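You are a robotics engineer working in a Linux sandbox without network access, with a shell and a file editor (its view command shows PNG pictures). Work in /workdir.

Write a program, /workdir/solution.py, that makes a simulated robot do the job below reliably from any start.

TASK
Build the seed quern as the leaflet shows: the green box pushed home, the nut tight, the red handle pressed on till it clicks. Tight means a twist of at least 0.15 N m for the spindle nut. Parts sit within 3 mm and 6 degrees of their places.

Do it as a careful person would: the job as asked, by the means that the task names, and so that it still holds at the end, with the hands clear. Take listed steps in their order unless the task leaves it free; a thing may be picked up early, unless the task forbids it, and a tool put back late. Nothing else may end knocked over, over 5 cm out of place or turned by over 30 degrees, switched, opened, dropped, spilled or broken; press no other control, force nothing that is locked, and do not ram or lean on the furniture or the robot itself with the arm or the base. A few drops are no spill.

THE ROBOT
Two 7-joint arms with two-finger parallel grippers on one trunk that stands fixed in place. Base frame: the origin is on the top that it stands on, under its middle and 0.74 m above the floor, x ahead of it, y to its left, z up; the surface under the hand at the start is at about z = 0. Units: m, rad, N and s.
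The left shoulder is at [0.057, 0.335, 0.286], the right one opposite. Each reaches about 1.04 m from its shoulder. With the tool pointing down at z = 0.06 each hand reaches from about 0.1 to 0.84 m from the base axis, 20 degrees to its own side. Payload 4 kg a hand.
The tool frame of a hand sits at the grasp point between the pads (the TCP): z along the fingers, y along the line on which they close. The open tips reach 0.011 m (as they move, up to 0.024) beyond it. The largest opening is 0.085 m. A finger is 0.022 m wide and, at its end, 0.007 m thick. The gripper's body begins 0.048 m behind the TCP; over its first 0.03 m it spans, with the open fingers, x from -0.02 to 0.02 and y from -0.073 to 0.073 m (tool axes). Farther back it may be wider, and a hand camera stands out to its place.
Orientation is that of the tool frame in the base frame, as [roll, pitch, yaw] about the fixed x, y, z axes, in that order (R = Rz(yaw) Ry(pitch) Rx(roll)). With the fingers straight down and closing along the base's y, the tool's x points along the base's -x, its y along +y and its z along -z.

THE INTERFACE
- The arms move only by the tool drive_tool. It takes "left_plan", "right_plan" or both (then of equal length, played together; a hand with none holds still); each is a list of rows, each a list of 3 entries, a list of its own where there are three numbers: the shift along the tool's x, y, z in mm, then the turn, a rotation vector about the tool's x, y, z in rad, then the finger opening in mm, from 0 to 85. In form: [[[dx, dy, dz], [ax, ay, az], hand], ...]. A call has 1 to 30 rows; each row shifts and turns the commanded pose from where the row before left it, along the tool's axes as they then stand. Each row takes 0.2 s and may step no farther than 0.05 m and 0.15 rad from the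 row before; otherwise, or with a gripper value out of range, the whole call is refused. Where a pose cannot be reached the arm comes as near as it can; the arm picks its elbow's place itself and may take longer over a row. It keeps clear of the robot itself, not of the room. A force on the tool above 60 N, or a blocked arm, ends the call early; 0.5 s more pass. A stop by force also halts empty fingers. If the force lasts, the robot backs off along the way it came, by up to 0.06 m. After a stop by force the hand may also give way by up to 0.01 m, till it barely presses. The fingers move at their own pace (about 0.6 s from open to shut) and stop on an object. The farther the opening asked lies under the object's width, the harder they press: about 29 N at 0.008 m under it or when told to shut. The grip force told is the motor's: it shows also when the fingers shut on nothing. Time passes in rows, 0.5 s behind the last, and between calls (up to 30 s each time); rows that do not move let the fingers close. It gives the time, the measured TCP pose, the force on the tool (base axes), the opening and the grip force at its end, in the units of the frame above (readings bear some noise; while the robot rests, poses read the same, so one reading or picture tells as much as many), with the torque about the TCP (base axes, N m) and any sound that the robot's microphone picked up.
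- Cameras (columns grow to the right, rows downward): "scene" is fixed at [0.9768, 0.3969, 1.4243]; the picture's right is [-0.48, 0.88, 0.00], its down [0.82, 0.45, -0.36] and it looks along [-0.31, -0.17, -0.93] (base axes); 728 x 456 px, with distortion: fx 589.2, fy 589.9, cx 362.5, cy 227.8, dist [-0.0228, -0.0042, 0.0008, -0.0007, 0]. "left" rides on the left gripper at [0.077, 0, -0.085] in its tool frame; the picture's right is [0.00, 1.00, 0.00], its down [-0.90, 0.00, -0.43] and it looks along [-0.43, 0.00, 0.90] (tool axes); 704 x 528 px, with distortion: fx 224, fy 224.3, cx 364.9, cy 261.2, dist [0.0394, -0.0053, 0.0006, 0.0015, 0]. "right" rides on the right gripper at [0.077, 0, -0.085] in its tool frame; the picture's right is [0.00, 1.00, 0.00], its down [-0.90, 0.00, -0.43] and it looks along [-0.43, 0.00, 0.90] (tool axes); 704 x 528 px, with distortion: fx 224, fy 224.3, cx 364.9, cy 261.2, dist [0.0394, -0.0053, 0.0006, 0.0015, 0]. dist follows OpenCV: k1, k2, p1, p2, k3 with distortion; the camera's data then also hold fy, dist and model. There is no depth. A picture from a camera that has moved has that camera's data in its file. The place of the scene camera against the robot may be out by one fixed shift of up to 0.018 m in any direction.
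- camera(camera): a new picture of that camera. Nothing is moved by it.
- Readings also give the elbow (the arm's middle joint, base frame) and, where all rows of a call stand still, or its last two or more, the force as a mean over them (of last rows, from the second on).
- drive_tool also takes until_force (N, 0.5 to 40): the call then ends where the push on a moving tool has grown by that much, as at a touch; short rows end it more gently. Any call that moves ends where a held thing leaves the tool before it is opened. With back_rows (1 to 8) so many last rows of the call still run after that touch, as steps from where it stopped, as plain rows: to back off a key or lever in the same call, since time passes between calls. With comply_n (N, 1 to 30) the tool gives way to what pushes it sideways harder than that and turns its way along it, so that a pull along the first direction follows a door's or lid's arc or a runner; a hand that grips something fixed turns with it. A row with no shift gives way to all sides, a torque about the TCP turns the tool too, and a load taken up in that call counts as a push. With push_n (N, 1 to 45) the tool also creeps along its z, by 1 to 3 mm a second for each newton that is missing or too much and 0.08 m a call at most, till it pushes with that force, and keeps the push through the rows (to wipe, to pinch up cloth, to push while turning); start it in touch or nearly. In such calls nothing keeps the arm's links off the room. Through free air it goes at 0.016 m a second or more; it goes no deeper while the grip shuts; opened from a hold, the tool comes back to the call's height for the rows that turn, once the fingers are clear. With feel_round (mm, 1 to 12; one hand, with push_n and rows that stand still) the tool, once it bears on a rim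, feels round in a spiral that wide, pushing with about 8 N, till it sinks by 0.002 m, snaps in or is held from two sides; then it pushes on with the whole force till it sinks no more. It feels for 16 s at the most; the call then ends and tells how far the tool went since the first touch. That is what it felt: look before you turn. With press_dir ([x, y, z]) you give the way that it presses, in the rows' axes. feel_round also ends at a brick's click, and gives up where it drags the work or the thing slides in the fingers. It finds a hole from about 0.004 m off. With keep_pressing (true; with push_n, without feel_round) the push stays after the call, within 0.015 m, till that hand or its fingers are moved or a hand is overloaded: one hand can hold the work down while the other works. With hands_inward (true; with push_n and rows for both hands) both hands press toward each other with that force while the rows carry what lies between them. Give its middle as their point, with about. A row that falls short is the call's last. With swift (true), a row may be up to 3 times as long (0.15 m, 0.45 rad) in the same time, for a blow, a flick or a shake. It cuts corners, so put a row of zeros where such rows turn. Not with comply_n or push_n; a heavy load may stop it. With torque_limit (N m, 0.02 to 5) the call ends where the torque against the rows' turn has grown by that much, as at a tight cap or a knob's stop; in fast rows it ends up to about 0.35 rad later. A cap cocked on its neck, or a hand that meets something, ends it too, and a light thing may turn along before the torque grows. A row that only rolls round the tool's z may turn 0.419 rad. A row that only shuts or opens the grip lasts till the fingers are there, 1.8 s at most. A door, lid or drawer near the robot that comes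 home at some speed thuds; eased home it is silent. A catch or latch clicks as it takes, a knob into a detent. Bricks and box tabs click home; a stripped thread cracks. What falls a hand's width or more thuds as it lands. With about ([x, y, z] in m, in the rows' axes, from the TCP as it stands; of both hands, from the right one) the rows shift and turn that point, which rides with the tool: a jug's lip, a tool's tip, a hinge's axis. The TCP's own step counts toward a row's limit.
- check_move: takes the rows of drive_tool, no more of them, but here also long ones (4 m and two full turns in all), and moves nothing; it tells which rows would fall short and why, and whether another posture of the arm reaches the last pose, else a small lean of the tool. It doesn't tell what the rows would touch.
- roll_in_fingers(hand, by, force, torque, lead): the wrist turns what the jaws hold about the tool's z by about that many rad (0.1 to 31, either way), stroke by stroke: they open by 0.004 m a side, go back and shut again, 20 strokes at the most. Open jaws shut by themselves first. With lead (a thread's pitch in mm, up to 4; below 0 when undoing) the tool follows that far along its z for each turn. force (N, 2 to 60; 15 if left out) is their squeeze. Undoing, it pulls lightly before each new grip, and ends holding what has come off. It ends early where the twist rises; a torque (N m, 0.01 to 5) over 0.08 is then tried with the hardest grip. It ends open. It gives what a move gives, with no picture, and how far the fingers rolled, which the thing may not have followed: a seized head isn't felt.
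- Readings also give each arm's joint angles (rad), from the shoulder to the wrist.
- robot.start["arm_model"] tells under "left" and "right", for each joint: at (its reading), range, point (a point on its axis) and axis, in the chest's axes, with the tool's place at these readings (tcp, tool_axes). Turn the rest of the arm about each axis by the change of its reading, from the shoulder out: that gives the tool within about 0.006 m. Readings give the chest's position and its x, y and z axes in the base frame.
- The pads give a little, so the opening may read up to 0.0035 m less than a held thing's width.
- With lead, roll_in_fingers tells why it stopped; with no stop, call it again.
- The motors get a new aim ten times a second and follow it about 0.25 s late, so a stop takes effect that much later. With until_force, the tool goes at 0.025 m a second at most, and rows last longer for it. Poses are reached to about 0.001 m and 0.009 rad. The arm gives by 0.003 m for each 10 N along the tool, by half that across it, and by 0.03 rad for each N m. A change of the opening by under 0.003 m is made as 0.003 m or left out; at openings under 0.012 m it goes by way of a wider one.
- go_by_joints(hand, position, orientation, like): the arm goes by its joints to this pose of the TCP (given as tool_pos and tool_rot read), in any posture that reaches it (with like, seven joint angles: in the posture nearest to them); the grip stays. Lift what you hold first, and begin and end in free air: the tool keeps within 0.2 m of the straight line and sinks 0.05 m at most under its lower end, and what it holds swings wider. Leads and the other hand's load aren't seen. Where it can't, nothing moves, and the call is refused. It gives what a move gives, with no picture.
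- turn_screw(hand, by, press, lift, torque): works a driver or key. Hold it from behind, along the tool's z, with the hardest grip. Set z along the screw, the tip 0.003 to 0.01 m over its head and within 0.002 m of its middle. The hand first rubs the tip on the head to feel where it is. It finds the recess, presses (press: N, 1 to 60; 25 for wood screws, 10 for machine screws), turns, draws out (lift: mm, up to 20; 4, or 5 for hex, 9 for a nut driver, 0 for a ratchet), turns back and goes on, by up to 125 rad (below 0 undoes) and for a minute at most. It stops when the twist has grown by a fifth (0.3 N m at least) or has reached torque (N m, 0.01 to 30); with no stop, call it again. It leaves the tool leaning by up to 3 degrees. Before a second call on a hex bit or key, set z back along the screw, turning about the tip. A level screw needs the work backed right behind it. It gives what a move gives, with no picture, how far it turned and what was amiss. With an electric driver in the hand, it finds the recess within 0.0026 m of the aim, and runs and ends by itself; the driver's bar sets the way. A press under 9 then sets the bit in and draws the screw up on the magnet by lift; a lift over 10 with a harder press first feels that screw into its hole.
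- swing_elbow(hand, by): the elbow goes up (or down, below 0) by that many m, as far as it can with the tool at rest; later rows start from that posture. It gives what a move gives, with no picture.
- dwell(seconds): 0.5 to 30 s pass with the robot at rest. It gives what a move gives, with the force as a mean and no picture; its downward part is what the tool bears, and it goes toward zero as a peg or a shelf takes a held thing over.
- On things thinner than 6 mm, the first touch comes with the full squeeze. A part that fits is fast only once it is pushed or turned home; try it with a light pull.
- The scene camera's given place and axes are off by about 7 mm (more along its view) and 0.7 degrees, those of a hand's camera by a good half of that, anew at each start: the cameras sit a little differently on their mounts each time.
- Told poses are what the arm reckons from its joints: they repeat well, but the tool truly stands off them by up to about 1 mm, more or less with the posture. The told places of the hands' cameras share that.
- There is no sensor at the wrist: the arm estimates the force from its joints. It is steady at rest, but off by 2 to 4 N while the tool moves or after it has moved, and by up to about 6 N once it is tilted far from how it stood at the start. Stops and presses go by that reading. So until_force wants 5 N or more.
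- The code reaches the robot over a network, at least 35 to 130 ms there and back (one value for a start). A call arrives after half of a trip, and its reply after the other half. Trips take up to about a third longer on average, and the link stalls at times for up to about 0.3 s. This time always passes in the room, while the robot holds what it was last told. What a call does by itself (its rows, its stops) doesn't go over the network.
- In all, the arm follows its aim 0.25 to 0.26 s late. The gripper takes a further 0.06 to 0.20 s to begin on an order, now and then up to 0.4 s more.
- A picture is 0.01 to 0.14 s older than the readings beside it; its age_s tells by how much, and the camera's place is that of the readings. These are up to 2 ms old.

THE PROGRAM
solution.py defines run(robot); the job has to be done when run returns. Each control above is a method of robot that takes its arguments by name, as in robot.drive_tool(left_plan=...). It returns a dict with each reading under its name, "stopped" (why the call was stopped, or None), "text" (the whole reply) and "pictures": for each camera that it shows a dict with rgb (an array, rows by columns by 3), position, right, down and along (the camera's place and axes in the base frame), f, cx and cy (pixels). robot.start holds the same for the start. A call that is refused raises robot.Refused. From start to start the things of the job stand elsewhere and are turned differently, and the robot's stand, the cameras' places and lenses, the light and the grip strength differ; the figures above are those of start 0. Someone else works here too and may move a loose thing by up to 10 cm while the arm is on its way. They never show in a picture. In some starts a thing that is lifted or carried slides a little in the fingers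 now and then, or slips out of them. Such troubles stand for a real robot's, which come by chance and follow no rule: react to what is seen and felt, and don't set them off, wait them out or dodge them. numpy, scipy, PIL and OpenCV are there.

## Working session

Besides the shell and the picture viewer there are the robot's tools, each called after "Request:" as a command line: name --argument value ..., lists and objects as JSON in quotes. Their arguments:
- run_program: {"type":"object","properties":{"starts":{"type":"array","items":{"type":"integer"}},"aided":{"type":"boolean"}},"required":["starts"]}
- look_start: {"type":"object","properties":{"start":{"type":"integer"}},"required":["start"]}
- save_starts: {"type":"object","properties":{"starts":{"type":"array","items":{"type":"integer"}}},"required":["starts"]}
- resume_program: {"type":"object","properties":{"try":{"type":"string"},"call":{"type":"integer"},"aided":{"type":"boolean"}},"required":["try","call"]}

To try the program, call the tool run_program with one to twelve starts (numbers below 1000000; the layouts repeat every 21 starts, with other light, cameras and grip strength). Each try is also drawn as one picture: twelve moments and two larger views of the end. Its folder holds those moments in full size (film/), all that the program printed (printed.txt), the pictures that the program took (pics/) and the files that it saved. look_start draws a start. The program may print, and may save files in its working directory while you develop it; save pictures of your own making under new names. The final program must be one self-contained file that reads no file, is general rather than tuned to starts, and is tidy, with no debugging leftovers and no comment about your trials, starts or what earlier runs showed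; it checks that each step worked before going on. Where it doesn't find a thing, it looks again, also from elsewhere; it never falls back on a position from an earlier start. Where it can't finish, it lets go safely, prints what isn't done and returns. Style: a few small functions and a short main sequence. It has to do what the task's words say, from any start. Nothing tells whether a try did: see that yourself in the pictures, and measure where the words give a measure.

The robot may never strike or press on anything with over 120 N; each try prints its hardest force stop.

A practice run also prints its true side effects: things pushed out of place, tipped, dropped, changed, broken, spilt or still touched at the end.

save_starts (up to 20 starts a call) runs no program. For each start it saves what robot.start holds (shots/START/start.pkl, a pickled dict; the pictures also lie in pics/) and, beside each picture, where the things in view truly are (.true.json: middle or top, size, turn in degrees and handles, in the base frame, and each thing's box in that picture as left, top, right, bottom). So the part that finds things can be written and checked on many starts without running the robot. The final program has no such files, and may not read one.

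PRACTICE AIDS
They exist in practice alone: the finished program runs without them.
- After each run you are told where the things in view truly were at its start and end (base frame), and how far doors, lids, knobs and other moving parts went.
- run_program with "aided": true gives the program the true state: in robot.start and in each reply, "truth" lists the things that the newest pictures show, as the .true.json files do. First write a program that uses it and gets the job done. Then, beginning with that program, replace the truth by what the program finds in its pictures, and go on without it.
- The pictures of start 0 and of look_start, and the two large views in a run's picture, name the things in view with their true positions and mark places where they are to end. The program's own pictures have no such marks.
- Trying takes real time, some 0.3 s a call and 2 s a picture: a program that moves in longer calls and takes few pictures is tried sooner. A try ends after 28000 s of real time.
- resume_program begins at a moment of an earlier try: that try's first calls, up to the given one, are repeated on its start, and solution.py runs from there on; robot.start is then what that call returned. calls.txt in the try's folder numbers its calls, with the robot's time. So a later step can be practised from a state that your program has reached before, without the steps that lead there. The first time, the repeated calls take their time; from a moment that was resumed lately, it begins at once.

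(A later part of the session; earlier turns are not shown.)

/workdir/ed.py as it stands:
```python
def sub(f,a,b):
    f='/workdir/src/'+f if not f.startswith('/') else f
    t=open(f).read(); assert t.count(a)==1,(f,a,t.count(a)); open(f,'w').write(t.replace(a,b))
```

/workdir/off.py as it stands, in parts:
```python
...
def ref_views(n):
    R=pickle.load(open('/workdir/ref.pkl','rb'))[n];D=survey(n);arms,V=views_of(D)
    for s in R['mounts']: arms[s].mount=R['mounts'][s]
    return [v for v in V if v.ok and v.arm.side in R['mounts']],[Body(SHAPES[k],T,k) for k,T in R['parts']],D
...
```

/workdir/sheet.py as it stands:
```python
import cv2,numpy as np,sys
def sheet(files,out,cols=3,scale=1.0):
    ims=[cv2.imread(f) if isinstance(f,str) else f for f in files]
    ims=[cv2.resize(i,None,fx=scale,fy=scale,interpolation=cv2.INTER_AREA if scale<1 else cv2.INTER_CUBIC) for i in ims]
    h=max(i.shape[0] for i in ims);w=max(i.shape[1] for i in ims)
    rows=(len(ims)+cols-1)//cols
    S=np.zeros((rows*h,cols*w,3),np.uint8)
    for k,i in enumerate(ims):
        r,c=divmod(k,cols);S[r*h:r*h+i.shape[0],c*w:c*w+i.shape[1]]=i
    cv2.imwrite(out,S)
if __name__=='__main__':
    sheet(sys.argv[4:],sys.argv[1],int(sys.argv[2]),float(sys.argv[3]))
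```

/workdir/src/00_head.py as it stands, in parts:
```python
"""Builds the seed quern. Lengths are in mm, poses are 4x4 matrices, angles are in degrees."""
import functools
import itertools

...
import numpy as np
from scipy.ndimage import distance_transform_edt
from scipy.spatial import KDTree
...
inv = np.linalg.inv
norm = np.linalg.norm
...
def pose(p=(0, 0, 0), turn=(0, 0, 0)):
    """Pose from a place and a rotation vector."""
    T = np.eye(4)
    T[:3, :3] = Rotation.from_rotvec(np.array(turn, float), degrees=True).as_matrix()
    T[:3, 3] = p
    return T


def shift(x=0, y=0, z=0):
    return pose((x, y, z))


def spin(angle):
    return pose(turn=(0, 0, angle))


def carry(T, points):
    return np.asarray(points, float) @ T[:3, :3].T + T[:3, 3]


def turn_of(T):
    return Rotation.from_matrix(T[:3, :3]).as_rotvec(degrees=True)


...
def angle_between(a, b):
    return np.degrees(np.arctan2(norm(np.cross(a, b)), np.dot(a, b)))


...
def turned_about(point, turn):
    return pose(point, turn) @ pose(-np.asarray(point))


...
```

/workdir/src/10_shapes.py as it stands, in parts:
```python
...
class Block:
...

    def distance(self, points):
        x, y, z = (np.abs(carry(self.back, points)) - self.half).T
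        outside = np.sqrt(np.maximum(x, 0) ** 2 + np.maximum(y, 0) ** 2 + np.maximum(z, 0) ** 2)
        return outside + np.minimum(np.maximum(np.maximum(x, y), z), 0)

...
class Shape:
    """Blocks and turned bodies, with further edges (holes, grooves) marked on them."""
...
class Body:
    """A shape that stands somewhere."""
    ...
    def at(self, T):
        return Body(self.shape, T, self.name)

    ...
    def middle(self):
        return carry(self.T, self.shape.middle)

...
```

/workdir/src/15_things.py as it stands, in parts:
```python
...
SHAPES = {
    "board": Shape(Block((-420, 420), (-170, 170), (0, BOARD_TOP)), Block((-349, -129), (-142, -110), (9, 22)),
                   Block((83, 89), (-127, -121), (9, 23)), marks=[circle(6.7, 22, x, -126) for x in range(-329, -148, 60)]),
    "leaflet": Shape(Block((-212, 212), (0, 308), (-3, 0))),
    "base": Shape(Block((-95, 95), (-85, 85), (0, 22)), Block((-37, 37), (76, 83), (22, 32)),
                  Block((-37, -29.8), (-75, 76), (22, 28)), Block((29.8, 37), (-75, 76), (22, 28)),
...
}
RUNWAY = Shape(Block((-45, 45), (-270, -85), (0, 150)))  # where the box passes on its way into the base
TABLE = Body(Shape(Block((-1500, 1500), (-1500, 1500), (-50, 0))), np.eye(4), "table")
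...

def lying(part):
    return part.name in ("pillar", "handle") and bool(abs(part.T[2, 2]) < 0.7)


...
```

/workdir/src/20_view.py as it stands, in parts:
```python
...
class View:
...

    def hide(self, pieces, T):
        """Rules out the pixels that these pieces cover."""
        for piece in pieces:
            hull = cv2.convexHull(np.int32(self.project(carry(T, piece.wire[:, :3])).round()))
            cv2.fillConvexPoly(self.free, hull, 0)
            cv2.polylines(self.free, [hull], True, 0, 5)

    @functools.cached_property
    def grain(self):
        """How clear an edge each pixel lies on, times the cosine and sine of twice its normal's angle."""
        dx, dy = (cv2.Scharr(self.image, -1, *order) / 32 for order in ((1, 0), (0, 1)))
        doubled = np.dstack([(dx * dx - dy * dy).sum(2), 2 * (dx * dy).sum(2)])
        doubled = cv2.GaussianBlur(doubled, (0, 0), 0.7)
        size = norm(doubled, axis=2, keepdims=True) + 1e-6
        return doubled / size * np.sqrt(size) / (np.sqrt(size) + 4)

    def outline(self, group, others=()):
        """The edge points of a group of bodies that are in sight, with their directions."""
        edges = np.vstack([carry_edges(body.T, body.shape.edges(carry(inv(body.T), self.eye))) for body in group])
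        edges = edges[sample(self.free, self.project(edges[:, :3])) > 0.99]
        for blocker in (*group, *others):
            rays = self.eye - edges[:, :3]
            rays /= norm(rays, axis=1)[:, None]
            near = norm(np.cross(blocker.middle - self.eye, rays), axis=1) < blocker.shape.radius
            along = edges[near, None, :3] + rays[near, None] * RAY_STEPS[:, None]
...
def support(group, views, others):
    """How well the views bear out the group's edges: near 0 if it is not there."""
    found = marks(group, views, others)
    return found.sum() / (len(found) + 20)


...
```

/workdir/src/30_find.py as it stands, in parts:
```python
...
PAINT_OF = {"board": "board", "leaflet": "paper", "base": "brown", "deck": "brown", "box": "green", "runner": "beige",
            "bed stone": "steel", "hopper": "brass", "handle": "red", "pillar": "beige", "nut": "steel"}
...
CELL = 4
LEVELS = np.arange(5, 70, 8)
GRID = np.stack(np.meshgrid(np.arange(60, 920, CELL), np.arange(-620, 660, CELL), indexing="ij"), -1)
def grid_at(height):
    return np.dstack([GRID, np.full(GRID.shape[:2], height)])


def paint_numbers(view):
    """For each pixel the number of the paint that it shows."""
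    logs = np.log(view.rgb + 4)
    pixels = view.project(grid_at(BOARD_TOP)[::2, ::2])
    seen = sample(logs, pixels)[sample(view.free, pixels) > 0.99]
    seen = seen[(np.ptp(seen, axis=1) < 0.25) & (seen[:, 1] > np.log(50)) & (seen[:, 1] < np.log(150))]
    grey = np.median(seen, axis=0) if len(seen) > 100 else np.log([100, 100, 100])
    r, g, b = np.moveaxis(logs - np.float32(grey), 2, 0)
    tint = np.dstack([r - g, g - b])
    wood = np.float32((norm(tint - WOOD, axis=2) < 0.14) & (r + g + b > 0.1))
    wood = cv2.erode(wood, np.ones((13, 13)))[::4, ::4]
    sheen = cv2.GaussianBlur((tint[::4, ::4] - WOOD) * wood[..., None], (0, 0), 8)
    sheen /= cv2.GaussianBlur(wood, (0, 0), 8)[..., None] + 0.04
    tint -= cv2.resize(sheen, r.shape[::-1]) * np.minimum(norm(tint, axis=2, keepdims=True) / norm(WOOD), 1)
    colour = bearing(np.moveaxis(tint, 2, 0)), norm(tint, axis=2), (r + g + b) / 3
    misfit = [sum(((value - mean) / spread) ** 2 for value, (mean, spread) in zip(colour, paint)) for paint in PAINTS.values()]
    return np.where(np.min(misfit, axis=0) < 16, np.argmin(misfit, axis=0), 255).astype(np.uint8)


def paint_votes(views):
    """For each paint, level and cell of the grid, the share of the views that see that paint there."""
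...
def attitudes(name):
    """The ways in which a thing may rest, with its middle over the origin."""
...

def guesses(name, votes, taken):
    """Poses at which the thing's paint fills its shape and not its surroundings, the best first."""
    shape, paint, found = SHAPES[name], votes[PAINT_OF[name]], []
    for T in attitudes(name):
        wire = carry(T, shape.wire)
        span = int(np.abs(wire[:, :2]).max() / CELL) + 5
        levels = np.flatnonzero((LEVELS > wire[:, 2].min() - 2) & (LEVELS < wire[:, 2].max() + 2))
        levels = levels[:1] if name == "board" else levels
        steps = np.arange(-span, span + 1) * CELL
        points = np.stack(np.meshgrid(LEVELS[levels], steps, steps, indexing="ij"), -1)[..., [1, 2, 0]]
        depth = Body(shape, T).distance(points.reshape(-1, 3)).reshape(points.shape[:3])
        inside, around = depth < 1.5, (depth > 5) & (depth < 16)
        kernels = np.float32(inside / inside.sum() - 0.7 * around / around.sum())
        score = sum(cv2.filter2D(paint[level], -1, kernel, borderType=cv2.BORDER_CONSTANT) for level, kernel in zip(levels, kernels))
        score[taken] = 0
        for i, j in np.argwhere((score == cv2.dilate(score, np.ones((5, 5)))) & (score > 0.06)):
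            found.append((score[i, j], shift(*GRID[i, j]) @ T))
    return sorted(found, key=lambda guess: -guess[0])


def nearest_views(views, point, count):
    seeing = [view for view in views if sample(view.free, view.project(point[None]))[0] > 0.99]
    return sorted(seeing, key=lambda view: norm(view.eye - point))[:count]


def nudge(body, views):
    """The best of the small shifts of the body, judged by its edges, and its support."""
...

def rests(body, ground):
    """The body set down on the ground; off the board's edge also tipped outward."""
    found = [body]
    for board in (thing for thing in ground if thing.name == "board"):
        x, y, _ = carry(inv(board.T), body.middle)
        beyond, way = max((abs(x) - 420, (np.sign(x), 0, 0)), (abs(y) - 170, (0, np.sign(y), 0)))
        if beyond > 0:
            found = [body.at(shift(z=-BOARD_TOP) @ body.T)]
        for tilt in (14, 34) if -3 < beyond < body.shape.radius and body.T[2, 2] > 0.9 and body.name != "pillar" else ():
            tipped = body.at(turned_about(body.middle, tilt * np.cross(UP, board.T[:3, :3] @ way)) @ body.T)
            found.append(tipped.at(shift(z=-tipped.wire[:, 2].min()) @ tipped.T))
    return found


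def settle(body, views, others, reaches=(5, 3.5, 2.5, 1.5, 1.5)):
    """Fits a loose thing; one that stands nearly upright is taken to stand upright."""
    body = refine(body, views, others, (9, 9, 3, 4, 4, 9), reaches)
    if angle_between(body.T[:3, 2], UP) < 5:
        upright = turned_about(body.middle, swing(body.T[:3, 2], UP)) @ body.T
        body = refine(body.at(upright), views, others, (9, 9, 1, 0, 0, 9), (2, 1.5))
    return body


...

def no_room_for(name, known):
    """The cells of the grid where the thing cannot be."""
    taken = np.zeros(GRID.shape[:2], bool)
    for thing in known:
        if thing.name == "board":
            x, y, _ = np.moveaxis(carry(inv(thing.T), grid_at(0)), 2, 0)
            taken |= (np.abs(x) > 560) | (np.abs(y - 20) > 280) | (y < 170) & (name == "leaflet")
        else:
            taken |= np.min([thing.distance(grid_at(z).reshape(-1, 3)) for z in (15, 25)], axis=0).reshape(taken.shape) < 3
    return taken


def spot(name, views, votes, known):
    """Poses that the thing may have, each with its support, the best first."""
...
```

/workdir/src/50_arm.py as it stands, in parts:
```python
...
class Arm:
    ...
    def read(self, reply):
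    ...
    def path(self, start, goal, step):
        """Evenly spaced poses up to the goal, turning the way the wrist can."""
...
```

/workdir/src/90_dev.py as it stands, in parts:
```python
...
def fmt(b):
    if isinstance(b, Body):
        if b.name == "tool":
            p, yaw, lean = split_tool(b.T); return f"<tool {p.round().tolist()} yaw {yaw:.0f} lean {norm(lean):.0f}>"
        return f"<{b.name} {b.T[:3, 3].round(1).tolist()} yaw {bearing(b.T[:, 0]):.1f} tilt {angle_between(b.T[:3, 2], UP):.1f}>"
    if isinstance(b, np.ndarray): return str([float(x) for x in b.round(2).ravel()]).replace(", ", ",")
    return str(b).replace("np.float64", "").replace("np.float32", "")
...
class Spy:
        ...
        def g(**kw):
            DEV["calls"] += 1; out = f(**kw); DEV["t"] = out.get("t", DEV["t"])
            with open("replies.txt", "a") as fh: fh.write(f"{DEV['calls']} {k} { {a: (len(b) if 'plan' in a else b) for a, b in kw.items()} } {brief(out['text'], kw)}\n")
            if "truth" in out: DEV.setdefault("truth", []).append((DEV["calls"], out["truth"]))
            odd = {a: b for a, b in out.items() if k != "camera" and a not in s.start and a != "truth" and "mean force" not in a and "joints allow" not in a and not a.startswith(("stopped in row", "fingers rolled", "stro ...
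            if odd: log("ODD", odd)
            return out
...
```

View /workdir/start0/pics/000_scene.png

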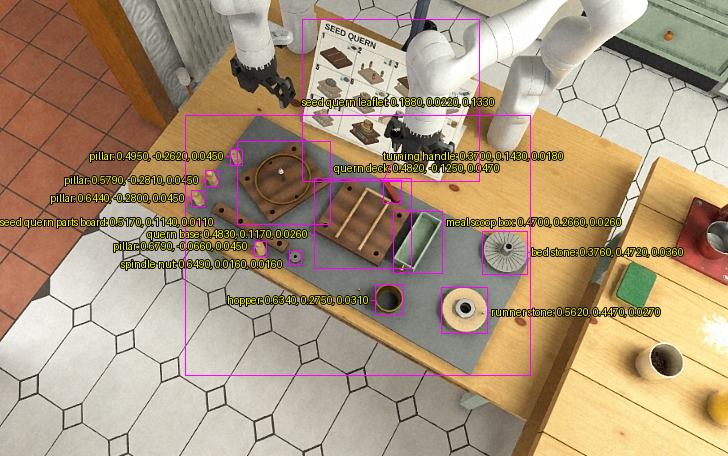

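```bash
cd /workdir && ls runs/016_start3 runs/016_start3/film && tail -8 runs/016_start3/replies.txt | cut -c1-700; cat runs/016_start3/printed.txt; ls runs/016_start20/film; grep -n "roll_in" runs/016_start5/replies.txt | cut -c1-800 | tail -3; grep -h "slid \|pushed\|short" runs/016_start5/log.txt | cut -c1-250
```

```text
runs/016_start3:
calls.txt
film
film.png
log.txt
pics
printed.txt
replies.txt
show
solution.py
views.pkl

runs/016_start3/film:
00_0s.png
01_15s.png
02_22s.png
03_35s.png
04_42s.png
05_67s.png
06_75s.png
07_90s.png
08_108s.png
09_122s.png
10_129s.png
11_137s.png
46 camera {'camera': 'right'} 
47 drive_tool {'right_plan': 10} t: 128.7 | tool_pos: [0.6909,-0.3168,0.1043] | tool_rot: [-3.138,-0.002,-0.03] | ft_force: [0.6,0.3,-0.1] | mean force: [0.56,0.79,0.31] | moment: [-0.01,0.02,0.08] | finger_gap: 0.046 | grasp_force: 0.1 | joint angles: [-0.108,0.965,-0.302,1.014,0.262,1.194,-0.195] | elbow: [0.4019,-0.3729,0.527]
48 camera {'camera': 'right'} 
49 drive_tool {'right_plan': 10, 'until_force': 8} t: 131.4 | tool_pos: [0.6904,-0.317,0.0631] | tool_rot: [-3.138,-0.002,-0.03] | ft_force: [0.6,-0.2,2.1] | moment: [0.13,-0.04,0.22] | finger_gap: 0.046 | grasp_force: 0.0 | joint angles: [-0.106,1.011,-0.288,1.056,0.269,1.108,-0.202] | elbow: [0.4129,-0.3729,0.511]
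50 drive_tool {'right_plan': 1} t: 132.6 | tool_pos: [0.6904,-0.317,0.0633] | tool_rot: [-3.138,-0.002,-0.03] | ft_force: [0.6,-0.3,2.4] | mean force: [0.57,-0.23,2.23] | moment: [0.12,-0.04,0.24] | finger_gap: 0.022 | grasp_force: 20.2 | joint angles: [-0.106,1.011,-0.288,1.056,0.269,1.108,-0.202] | elbow: [0.4129,-0.3729,0.511]
51 drive_tool {'right_plan': 5} t: 134.2 | tool_pos: [0.6901,-0.3166,0.0928] | tool_rot: [-3.138,-0.002,-0.03] | ft_force: [1.0,0.0,-1.8] | moment: [0.21,0.15,0.07] | finger_gap: 0.022 | grasp_force: 20.4 | joint angles: [-0.105,0.976,-0.291,1.028,0.258,1.169,-0.194] | elbow: [0.405,-0.3719,0.523]
52 camera {'camera': 'right'} 
53 drive_tool {'right_plan': 17} t: 137.3 | tool_pos: [0.3948,-0.1497,0.1604] | tool_rot: [3.138,-0.002,0.625] | ft_force: [0.0,0.0,1.4] | moment: [0.04,-0.19,0.09] | finger_gap: 0.012 | grasp_force: 0.0 | joint angles: [0.079,0.417,-0.555,1.934,0.29,0.867,-0.161] | elbow: [0.227,-0.3231,0.672] | stopped in row 12 (right hand): the held thing left the tool; the commanded pose is now the measured one
Not done: the pillar slipped out of the fingers
134/52 held pillar 0.54 [0.54,0.41,0.44,0.2] [0.01,0.55,0.01] free [-0.09,0.57,0.25] [0.2,0.3,-0.1] gap 22.0
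00_0s.png
01_29s.png
02_81s.png
03_123s.png
04_158s.png
05_201s.png
06_279s.png
07_350s.png
08_433s.png
09_540s.png
10_772s.png
11_864s.png
261:261 roll_in_fingers {'hand': 'left', 'by': np.float64(6.1086523819801535), 'lead': 1.25, 'torque': 0.3, 'force': 20} t: 584.8 | tool_pos: [0.4875,0.0161,0.1708] | tool_rot: [-3.136,-0.003,-2.102] | ft_force: [-1.8,-0.1,0.6] | mean force: [-1.77,-0.11,0.6] | moment: [0.06,-0.18,-0.1] | finger_gap: 0.0451 | grasp_force: 0.0 | joint angles: [0.332,0.7,-0.529,1.4,0.365,1.133,1.19] | elbow: [0.3162,0.248,0.6099] | fingers rolled: 6.109 | strokes: 3
263:263 roll_in_fingers {'hand': 'left', 'by': np.float64(6.1086523819801535), 'lead': 1.25, 'torque': 0.3, 'force': 20} t: 612.9 | tool_pos: [0.4871,0.0156,0.1723] | tool_rot: [-3.141,0.0,-2.092] | ft_force: [-0.3,0.2,-0.7] | mean force: [-0.35,0.06,-0.56] | moment: [0.03,0.07,0.0] | finger_gap: 0.0449 | grasp_force: 0.1 | joint angles: [0.344,0.7,-0.515,1.389,0.356,1.145,1.189] | elbow: [0.3149,0.2449,0.61] | fingers rolled: 6.109 | strokes: 3
265:265 roll_in_fingers {'hand': 'left', 'by': np.float64(6.1086523819801535), 'lead': 1.25, 'torque': 0.3, 'force': 20} t: 636.7 | tool_pos: [0.4876,0.0162,0.1709] | tool_rot: [-3.14,-0.002,-2.374] | ft_force: [0.2,0.1,-0.3] | mean force: [0.19,0.07,-0.38] | moment: [-0.07,-0.21,-0.12] | finger_gap: 0.0444 | grasp_force: 0.0 | joint angles: [0.307,0.716,-0.583,1.393,0.405,1.152,1.433] | elbow: [0.323,0.2541,0.6061] | fingers rolled: 4.224 | strokes: 3 | stopped: the twist at the wrist rose to the torque asked for
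312/164 slid True [0.0,0.0,-0.1] [-0.4, 0.3, -0.3] None
314/165 short right stopped in row 4 (right hand): the force on the tool changed by as muc [-50.9,-0.7,-9.6] [0.1,-4.9,0.4] [-0.028, 0.764, -0.731, 1.758, 0.73, 1.018, 0.438]
314/165 slid False [-0.3,-53.9,4.8] [0.5, 1.1, 1.0] stopped in row 4 (right hand): the force on the tool changed by as much as was asked; the commanded pose now lies on the row's line, as far along as the tool got
319/166 slid True [-0.1,-0.3,0.3] [0.9, -0.1, 1.3] None
320/167 slid True [-0.2,0.4,0.5] [1.7, -0.2, 2.0] None
334/173 pushed True [-0.05,1.87,0.38] [0.1, -1.5, 1.6] None
464/252 short left stopped in row 5 (left hand): the force on the tool changed by as much [-0.1,-0.3,-2.2] [0.0,-0.0,-0.1] [0.339, 0.693, -0.52, 1.374, 0.346, 1.168, -1.768]
802/370 short right None [-0.2,0.1,7.8] [-0.0,-0.5,0.0] [0.398, 0.78, -0.527, 1.03, 0.367, 1.426, -0.136]
```

```bash
cd /workdir && cp -r src src_v016 && cat ed.py build.py t13.py && grep -h "way round handle" runs/01[0-6]*/log.txt
```

```text
def sub(f,a,b):
    f='/workdir/src/'+f if not f.startswith('/') else f
    t=open(f).read(); assert t.count(a)==1,(f,a,t.count(a)); open(f,'w').write(t.replace(a,b))
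import glob,sys,re
final='final' in sys.argv
t=''
for f in sorted(glob.glob('/workdir/src/*.py')):
    if final and 'dev' in f: continue
    t+=open(f).read()
if final:
    t=''.join(l for l in t.splitlines(True) if not l.rstrip().endswith('# DEV'))
    t=re.sub(r'\n{4,}','\n\n\n',t).rstrip()+'\n'
compile(t,'solution.py','exec');open('/workdir/solution.py','w').write(t);print(len(t.splitlines()),'lines')
from off import *
for n in map(int,sys.argv[1:]):
  V,P,D=ref_views(n);t0=time.time();votes=paint_votes(V);print(n,end=' ')
  b=[t for t in D['truth'] if 'board' in t['name']][0];TB=pose((b['centre'][0]*1000,b['centre'][1]*1000,0),(0,0,b['yaw']))
  b=[t for t in D['truth'] if 'leaflet' in t['name']][0];TL=pose((b['centre'][0]*1000,b['centre'][1]*1000,0),(0,0,b['yaw']))@shift(0,-96.5,0)@pose(turn=(54,0,0))
  P+=[Body(SHAPES['board'],TB,'board'),Body(SHAPES['leaflet'],TL,'leaflet')];known=[]
  for k,tries in dict(board=12,leaflet=12,base=16,deck=16,box=8,runner=8,**{'bed stone':8},hopper=8,handle=12,pillar=70,nut=30).items():
    t=time.time();F=spot(k,V,votes,known,tries);mine=[p for p in P if p.name==k];got=[]
    for s,B in F:
      if all(norm(B.middle-g.middle)>20 for _,g in got): got.append((s,B))
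    o=[]
    for s,B in got[:len(mine)+1]:
      p=min(mine,key=lambda p:norm(p.middle-B.middle));d=norm(p.middle-B.middle);a=angle_between(p.T[:3,2],B.T[:3,2])
      if k in('base','box','board','deck','leaflet'): a=norm(turn_of(inv(p.T)@B.T))
      if k in('pillar','deck','handle'): a=min(a,180-a)
      o.append(f'{s:.2f}'+('' if d<3.5 and a<5 else 'x' if d>20 else f'[{d:.0f},{a:.0f}]'))
    known+=[B for s,B in got[:len(mine)]]
    print(k[:3],*o,end='; ')
  print(round(time.time()-t0),'s',flush=True)
87/33 way round handle [61.0,30.0]
87/33 way round handle [58.0,24.0]
87/33 way round handle [62.0,31.0]
91/33 way round handle [54.0,23.0]
89/33 way round handle [71.0,16.0]
89/33 way round handle [64.0,35.0]
649/261 way round handle [19.0,5.0]
93/33 way round handle [40.0,12.0]
643/251 way round handle [27.0,-5.0]
91/33 way round handle [84.0,15.0]
654/275 way round handle [31.0,4.0]
88/33 way round handle [93.0,65.0]
767/363 way round handle [26.0,13.0]
797/380 way round handle [42.0,-7.0]
90/33 way round handle [147.0,83.0]
92/33 way round handle [101.0,35.0]
738/337 way round handle [28.0,7.0]
```

```bash
cd /workdir && diff -r src src_v016 && echo same && ls
```

```text
same
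ba.py
build.py
collect.py
dry.py
dryall.sh
ed.py
geo.py
he0.pkl
he1.pkl
he2.pkl
lay.py
main.py
mkworld.py
off.py
pics
ref.pkl
runs
sheet.py
shots
shp.py
solution.py
src
src_v016
start0
t1.py
t10.py
t11.py
t12.py
t13.py
t14.py
t15.py
t16.py
t17.py
t18.py
t19.py
t2.py
t3.py
t4.py
t5.py
t6.py
t7.py
t8.py
t9.py
v
world.pkl
xlib.py
```

```bash
cd /workdir && grep -h "roll_in" runs/016_start5/replies.txt | head -2 | sed 's/.*finger_gap/finger_gap/' | cut -c1-80
cat > /tmp/e1.py <<'EOF'
import sys; sys.path.insert(0,'/workdir')
from ed import sub
sub('00_head.py', "import functools\n", "import contextlib\nimport functools\n")
sub('10_shapes.py', '''    def distance(self, points):
        return np.min([piece.distance(points) for piece in self.pieces], axis=0)
''', '''    @functools.cached_property
    def skin(self):
        """Points all over the surface."""
        spans = [np.linspace(a, b, int((b - a) / 2.5) + 2) for a, b in zip(self.wire.min(0), self.wire.max(0))]
        points = np.stack(np.meshgrid(*spans), -1).reshape(-1, 3)
        return points[np.abs(self.distance(points) + 1) < 1.3]

    def distance(self, points):
        return np.min([piece.distance(points) for piece in self.pieces], axis=0)
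''')
sub('15_things.py', '''RUNWAY = Shape(Block((-45, 45), (-270, -85), (0, 150)))''', '''RUNWAY = Shape(Block((-45, 50), (-270, -85), (0, 150)))''')
sub('15_things.py', '''def lying(part):''', '''class Part(Body):
    """A part of the quern. Its state is lost, loose, held or built."""

    def __init__(self, name):
        super().__init__(SHAPES[name], None, name)
        self.state = "lost"


def lying(part):''')

# ---- finding
sub('30_find.py', "LEVELS = np.arange(5, 70, 8)", "LEVELS = np.arange(5, 190, 8)")
sub('30_find.py', '''def paint_numbers(view):''', '''def cells(points):
    """The cells of the grid over which the points lie."""
    return tuple(np.clip(np.int32((points[:, :2] - GRID[0, 0]) / CELL + 0.5), 0, np.subtract(GRID.shape[:2], 1)).T)


def paint_numbers(view):''')
t=open('/workdir/src/30_find.py').read()
a=t.index('def guesses('); b=t.index('def nearest_views')
t=t[:a]+'''def relief(known):
    """For each cell of the grid, how high the known things reach."""
    heights = np.zeros(GRID.shape[:2], np.float32)
    for thing in known:
        points = carry(thing.T, thing.shape.skin)
        np.maximum.at(heights, cells(points), points[:, 2])
    return heights


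def no_room_for(name, known, lifts):
    """For each number of levels that the thing may lie above the board, the cells where it cannot be."""
    barred = np.zeros((lifts, *GRID.shape[:2]), bool)
    holding = cv2.dilate(relief(known), np.ones((2 * int(SHAPES[name].radius / CELL) + 1,) * 2))
    for thing, lift in itertools.product(known, range(lifts)):
        if thing.name == "board":
            x, y, _ = np.moveaxis(carry(inv(thing.T), grid_at(0)), 2, 0)
            barred[lift] |= (np.abs(x) > 560) | (np.abs(y - 20) > 280) | (y < 170) & (name == "leaflet")
            barred[lift] |= holding < LEVELS[lift] - 5
        else:
            barred[lift] |= thing.distance(grid_at(LEVELS[lift] + 12).reshape(-1, 3), 3).reshape(holding.shape) < 3
    return barred


def guesses(name, votes, barred):
    """Poses at which the thing's paint fills its shape and not its surroundings, the best first."""
    shape, paint, found = SHAPES[name], votes[PAINT_OF[name]], []
    for T in attitudes(name):
        wire = carry(T, shape.wire)
        span = int(np.abs(wire[:, :2]).max() / CELL) + 5
        levels = np.flatnonzero((LEVELS > wire[:, 2].min() - 2) & (LEVELS < wire[:, 2].max() + 2))
        levels = levels[:1 if name == "board" else 9]
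        steps = np.arange(-span, span + 1) * CELL
        points = np.stack(np.meshgrid(LEVELS[levels], steps, steps, indexing="ij"), -1)[..., [1, 2, 0]]
        depth = Body(shape, T).distance(points.reshape(-1, 3)).reshape(points.shape[:3])
        inside, around = depth < 1.5, (depth > 5) & (depth < 16)
        kernels = np.float32(inside / inside.sum() - 0.7 * around / around.sum())
        scores = np.zeros(barred.shape, np.float32)
        for lift in np.flatnonzero(~barred.all((1, 2))):
            for layer, kernel in zip(paint[levels[0] + lift:], kernels):
                scores[lift] += cv2.filter2D(layer, -1, kernel, borderType=cv2.BORDER_CONSTANT) * ~barred[lift]
        for lift, i, j in np.argwhere((scores == maximum_filter(scores, (3, 5, 5))) & (scores > 0.06)):
            found.append((scores[lift, i, j], shift(*GRID[i, j], LEVELS[lift] - LEVELS[0]) @ T))
    return [T for _, T in sorted(found, key=lambda guess: -guess[0])]


'''+t[b:]
a=t.index('def rests('); b=t.index('def settle')
t=t[:a]+'''def rests(body, heights):
    """The body as it is, set down on what lies under it, and tipped the way in which it sinks lowest."""
    def set_down(tilt):
        T = turned_about(body.middle, tilt) @ body.T
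        points = carry(T, body.shape.skin[::3])
        return body.at(shift(z=(heights[cells(points)] - points[:, 2]).max()) @ T)

    level = set_down((0, 0, 0))
    found = [body] + [level] * bool(2 < abs(level.middle[2] - body.middle[2]) < 25)
    for tilts in ((5, 10, 15), (24, 34)):
        tipped = min((set_down(tilt * spin(way)[:3, 0]) for tilt in tilts for way in range(0, 360, 20)),
                     key=lambda tipped: tipped.middle[2])
        if tipped.middle[2] < min(level.middle[2] - 0.5, body.middle[2] + 25):
            found.append(tipped)
    return found


'''+t[b:]
a=t.index('def no_room_for(name, known):')
t=t[:a]+'''def spot(name, views, votes, known, lifts=1, hints=()):
    """Poses that the thing may have, each with its support, the best first; hints are further poses to try."""
    tries, heights = {"pillar": 75, "nut": 40}.get(name, 16) * (1 + (lifts > 1)), relief(known)
    rough = [Body(SHAPES[name], T, name) for T in guesses(name, votes, no_room_for(name, known, lifts))[:tries]]
    if name not in ("board", "leaflet", "base"):
        rough = [body for guess in rough for body in rests(guess, heights)]
    rough += [Body(SHAPES[name], T, name) for T in hints]
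    rough = [nudge(body, nearest_views(views, body.middle, 5)) for body in rough]
    found, others = [], [thing for thing in known if thing.name != "board"]
    reaches = (16, 12, 8, 5, 3, 2) if name in ("board", "leaflet") else (5, 3.5, 2.5, 1.5, 1.5)
    for _, body in sorted(rough, key=lambda guess: -guess[0])[:max(8, tries // 3)]:
        near = nearest_views(views, body.middle, 6)
        if near:
            body = settle(body, near, others, reaches)
            found.append((support([body], near, others), body))
    return sorted(found, key=lambda guess: -guess[0])
'''
open('/workdir/src/30_find.py','w').write(t)
sub('00_head.py', "import distance_transform_edt", "import distance_transform_edt, maximum_filter")
EOF
python3 /tmp/e1.py
cat > t20.py <<'EOF'
# detection test on the recorded surveys
from off import *
for n in map(int,sys.argv[1:]):
  V,P,D=ref_views(n);t0=time.time();votes=paint_votes(V);print(n,end=' ')
  b=[t for t in D['truth'] if 'board' in t['name']][0];TB=pose((b['centre'][0]*1000,b['centre'][1]*1000,0),(0,0,b['yaw']))
  b=[t for t in D['truth'] if 'leaflet' in t['name']][0];TL=pose((b['centre'][0]*1000,b['centre'][1]*1000,0),(0,0,b['yaw']))@shift(0,-96.5,0)@pose(turn=(54,0,0))
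  P+=[Body(SHAPES['board'],TB,'board'),Body(SHAPES['leaflet'],TL,'leaflet')];known=[]
  for k in ['board','leaflet','base','deck','box','bed stone','runner','hopper','pillar','handle','nut']:
    t=time.time();F=spot(k,V,votes,known);mine=[p for p in P if p.name==k];got=[]
    for s,B in F:
      if all(norm(B.middle-g.middle)>20 for _,g in got) and not any(g.distance(B.middle[None])[0]<6 for g in known[1:]): got.append((s,B))
    o=[]
    for s,B in got[:len(mine)+1]:
      p=min(mine,key=lambda p:norm(p.middle-B.middle));d=norm(p.middle-B.middle);a=angle_between(p.T[:3,2],B.T[:3,2])
      if k in('base','box','board','deck','leaflet'): a=norm(turn_of(inv(p.T)@B.T))
      if k in('pillar','deck','handle'): a=min(a,180-a)
      o.append(f'{s:.2f}'[1:]+('' if d<3.5 and a<5 else 'x' if d>20 else f'[{d:.0f},{a:.0f}]'))
    known+=[B for s,B in got[:len(mine)]]
    if k not in('board','leaflet','base','deck','box','bed stone','runner') or '[' in o[0] or 'x' in o[0]: print(k[:3],*o,end='; ')
  print(round(time.time()-t0),'s',flush=True)
EOF
(OMP_NUM_THREADS=1 python3 t20.py 21 22 23 24 25 26 27 28 29 30 31 > /tmp/a.txt 2>&1 & OMP_NUM_THREADS=1 python3 t20.py 32 33 34 35 36 37 38 39 40 41 > /tmp/b.txt 2>&1; wait; cat /tmp/a.txt /tmp/b.txt)
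```

```text
finger_gap: 0.0451 | grasp_force: 0.1 | joint angles: [0.194,0.785,-0.836,1.368,
finger_gap: 0.0449 | grasp_force: 0.2 | joint angles: [0.279,0.735,-0.644,1.384,
21 lea .78[15,4] .53[20,10]; hop .73 .11x; pil .56 .54 .48 .43 .17x; han .41 .19x; nut .73 .44x; 31 s
22 lea .78[14,2] .40x; hop .77 .14x; pil .67 .67 .61 .47 .23x; han .49 .13x; nut .68 .23x; 28 s
23 lea .76[11,3]; hop .78 .24x; pil .69 .60 .60 .46[2,6] .17x; han .43; nut .65 .21x; 28 s
24 lea .80[13,7] .50x; hop .64 .14x; pil .61 .56 .36 .36 .21x; han .55 .20x; nut .66 .23x; 29 s
25 lea .78[12,3]; hop .79 .17x; pil .58 .55 .49 .43 .24x; han .51[2,6]; nut .73 .20x; 29 s
26 lea .77[7,2] .28x; hop .80 .07x; pil .62 .57 .52 .46 .19x; han .56 .29x; nut .66 .28x; 29 s
27 lea .72x .43[19,10]; dec .34x; hop .76 .17x; pil .59 .55 .49 .40x .39x; han .48 .26x; nut .72 .32x; 23 s
28 lea .76[7,4]; hop .77 .13x; pil .65 .54 .46 .23x .22[8,6]; han .52; nut .67 .39x; 29 s
29 lea .76[12,3]; hop .78 .16x; pil .65 .64 .60 .48 .24x; han .55 .14x; nut .72 .33x; 27 s
30 lea .77[10,5] .42x; hop .79 .14x; pil .64 .53 .48 .48 .24x; han .62 .33x; nut .65 .37x; 29 s
31 hop .73 .13x; pil .62 .60 .47 .39 .18x; han .44 .22x; nut .69 .20x; 29 s
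32 lea .82[9,5]; hop .74 .14x; pil .66 .66 .55 .49 .20x; han .50[1,6] .28x; nut .72 .32x; 31 s
33 lea .80[17,6] .20x; dec .44[10,0]; hop .72 .17x; pil .61 .58 .48 .48 .40x; han .47 .20x; nut .74 .36x; 23 s
34 lea .74[18,4] .36x; hop .70 .17x; pil .67 .59 .59 .58 .25x; han .50; nut .74 .26x; 27 s
35 lea .81[9,2]; hop .71 .10x; pil .66 .66 .64 .49 .19x; han .52 .20x; nut .75 .32x; 29 s
36 lea .78[13,4] .52[17,9]; hop .76 .10x; pil .54 .50 .47 .46 .19x; han .54 .24x; nut .71 .31x; 29 s
37 lea .77[5,2]; hop .68 .14x; pil .67 .48 .47 .46 .23x; han .44 .18x; nut .75 .19x; 27 s
38 lea .77[5,1] .46x; hop .78 .15x; pil .69 .56 .27[12,1] .25[8,0] .16x; han .55; nut .73 .25x; 30 s
39 lea .78[7,3]; hop .75 .11x; pil .68 .63 .63 .43 .22x; han .50 .27x; nut .74 .32x; 30 s
40 lea .69x .23x; dec .14x .07x; hop .78 .29x; pil .60 .58 .46x .42x .38x; han .46[1,8]; nut .76 .46x; 24 s
41 lea .77[8,3] .43x; hop .78 .12x; pil .59 .52 .51 .49 .18x; han .55 .22x; nut .73 .29x; 28 s
```

```bash
cd /workdir && sed "s#/workdir/src/#/workdir/src_v016/#" off.py > off_old.py && sed -e "s/from off import/from off_old import/" t20.py > /tmp/t20old.py && cp /tmp/t20old.py t20old.py && (OMP_NUM_THREADS=1 python3 t20old.py 28 38 24 > /tmp/a.txt 2>&1 & cat > t21.py <<'EOF'
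from off import *
for n in (28,38):
  V,P,D=ref_views(n)
  b=[t for t in D['truth'] if 'board' in t['name']][0];TB=pose((b['centre'][0]*1000,b['centre'][1]*1000,0),(0,0,b['yaw']))
  for p in P:
    if p.name=='pillar': print(n,fmt(p),carry(inv(TB),p.middle).round(),round(support([p],nearest_views(V,p.middle,6),[q for q in P if q is not p]),2))
EOF
OMP_NUM_THREADS=1 python3 t21.py; wait; cat /tmp/a.txt)
```

```text
28 <pillar [325.0, 32.8, 9.7] yaw -94.0 tilt 0.0> [ 37. 148.  46.] 0.53
28 <pillar [613.8, 31.0, 8.9] yaw 77.0 tilt 0.0> [  40. -141.   45.] 0.65
28 <pillar [581.8, -511.2, 10.8] yaw -55.7 tilt 90.4> [-467. -124.   11.] 0.26
28 <pillar [635.7, -407.9, 9.1] yaw -91.0 tilt 0.0> [-398. -171.   45.] 0.46
38 <pillar [569.7, -156.0, 10.2] yaw 142.0 tilt 0.0> [-208.  -62.   46.] 0.69
38 <pillar [591.8, -214.9, 10.3] yaw 75.0 tilt 0.0> [-267.  -84.   46.] 0.62
38 <pillar [684.8, -24.3, 0.3] yaw -138.0 tilt 0.0> [ -76. -177.   36.] 0.54
38 <pillar [666.2, -375.7, 12.3] yaw 9.3 tilt 90.2> [-464. -160.   12.] 0.37
28 lea .76[4,3]; hop .77 .12x; pil .65 .54 .46 .22x .22x; han .52; nut .67 .24x; 24 s
38 lea .77[6,2]; hop .78 .15x; pil .69 .56 .54 .25x .19[13,3]; han .55; nut .73 .25x; 22 s
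24 lea .80[12,7] .51x; hop .63 .07x; pil .61 .56 .36 .36 .21x; han .55 .20x; nut .66 .24x; 26 s
```

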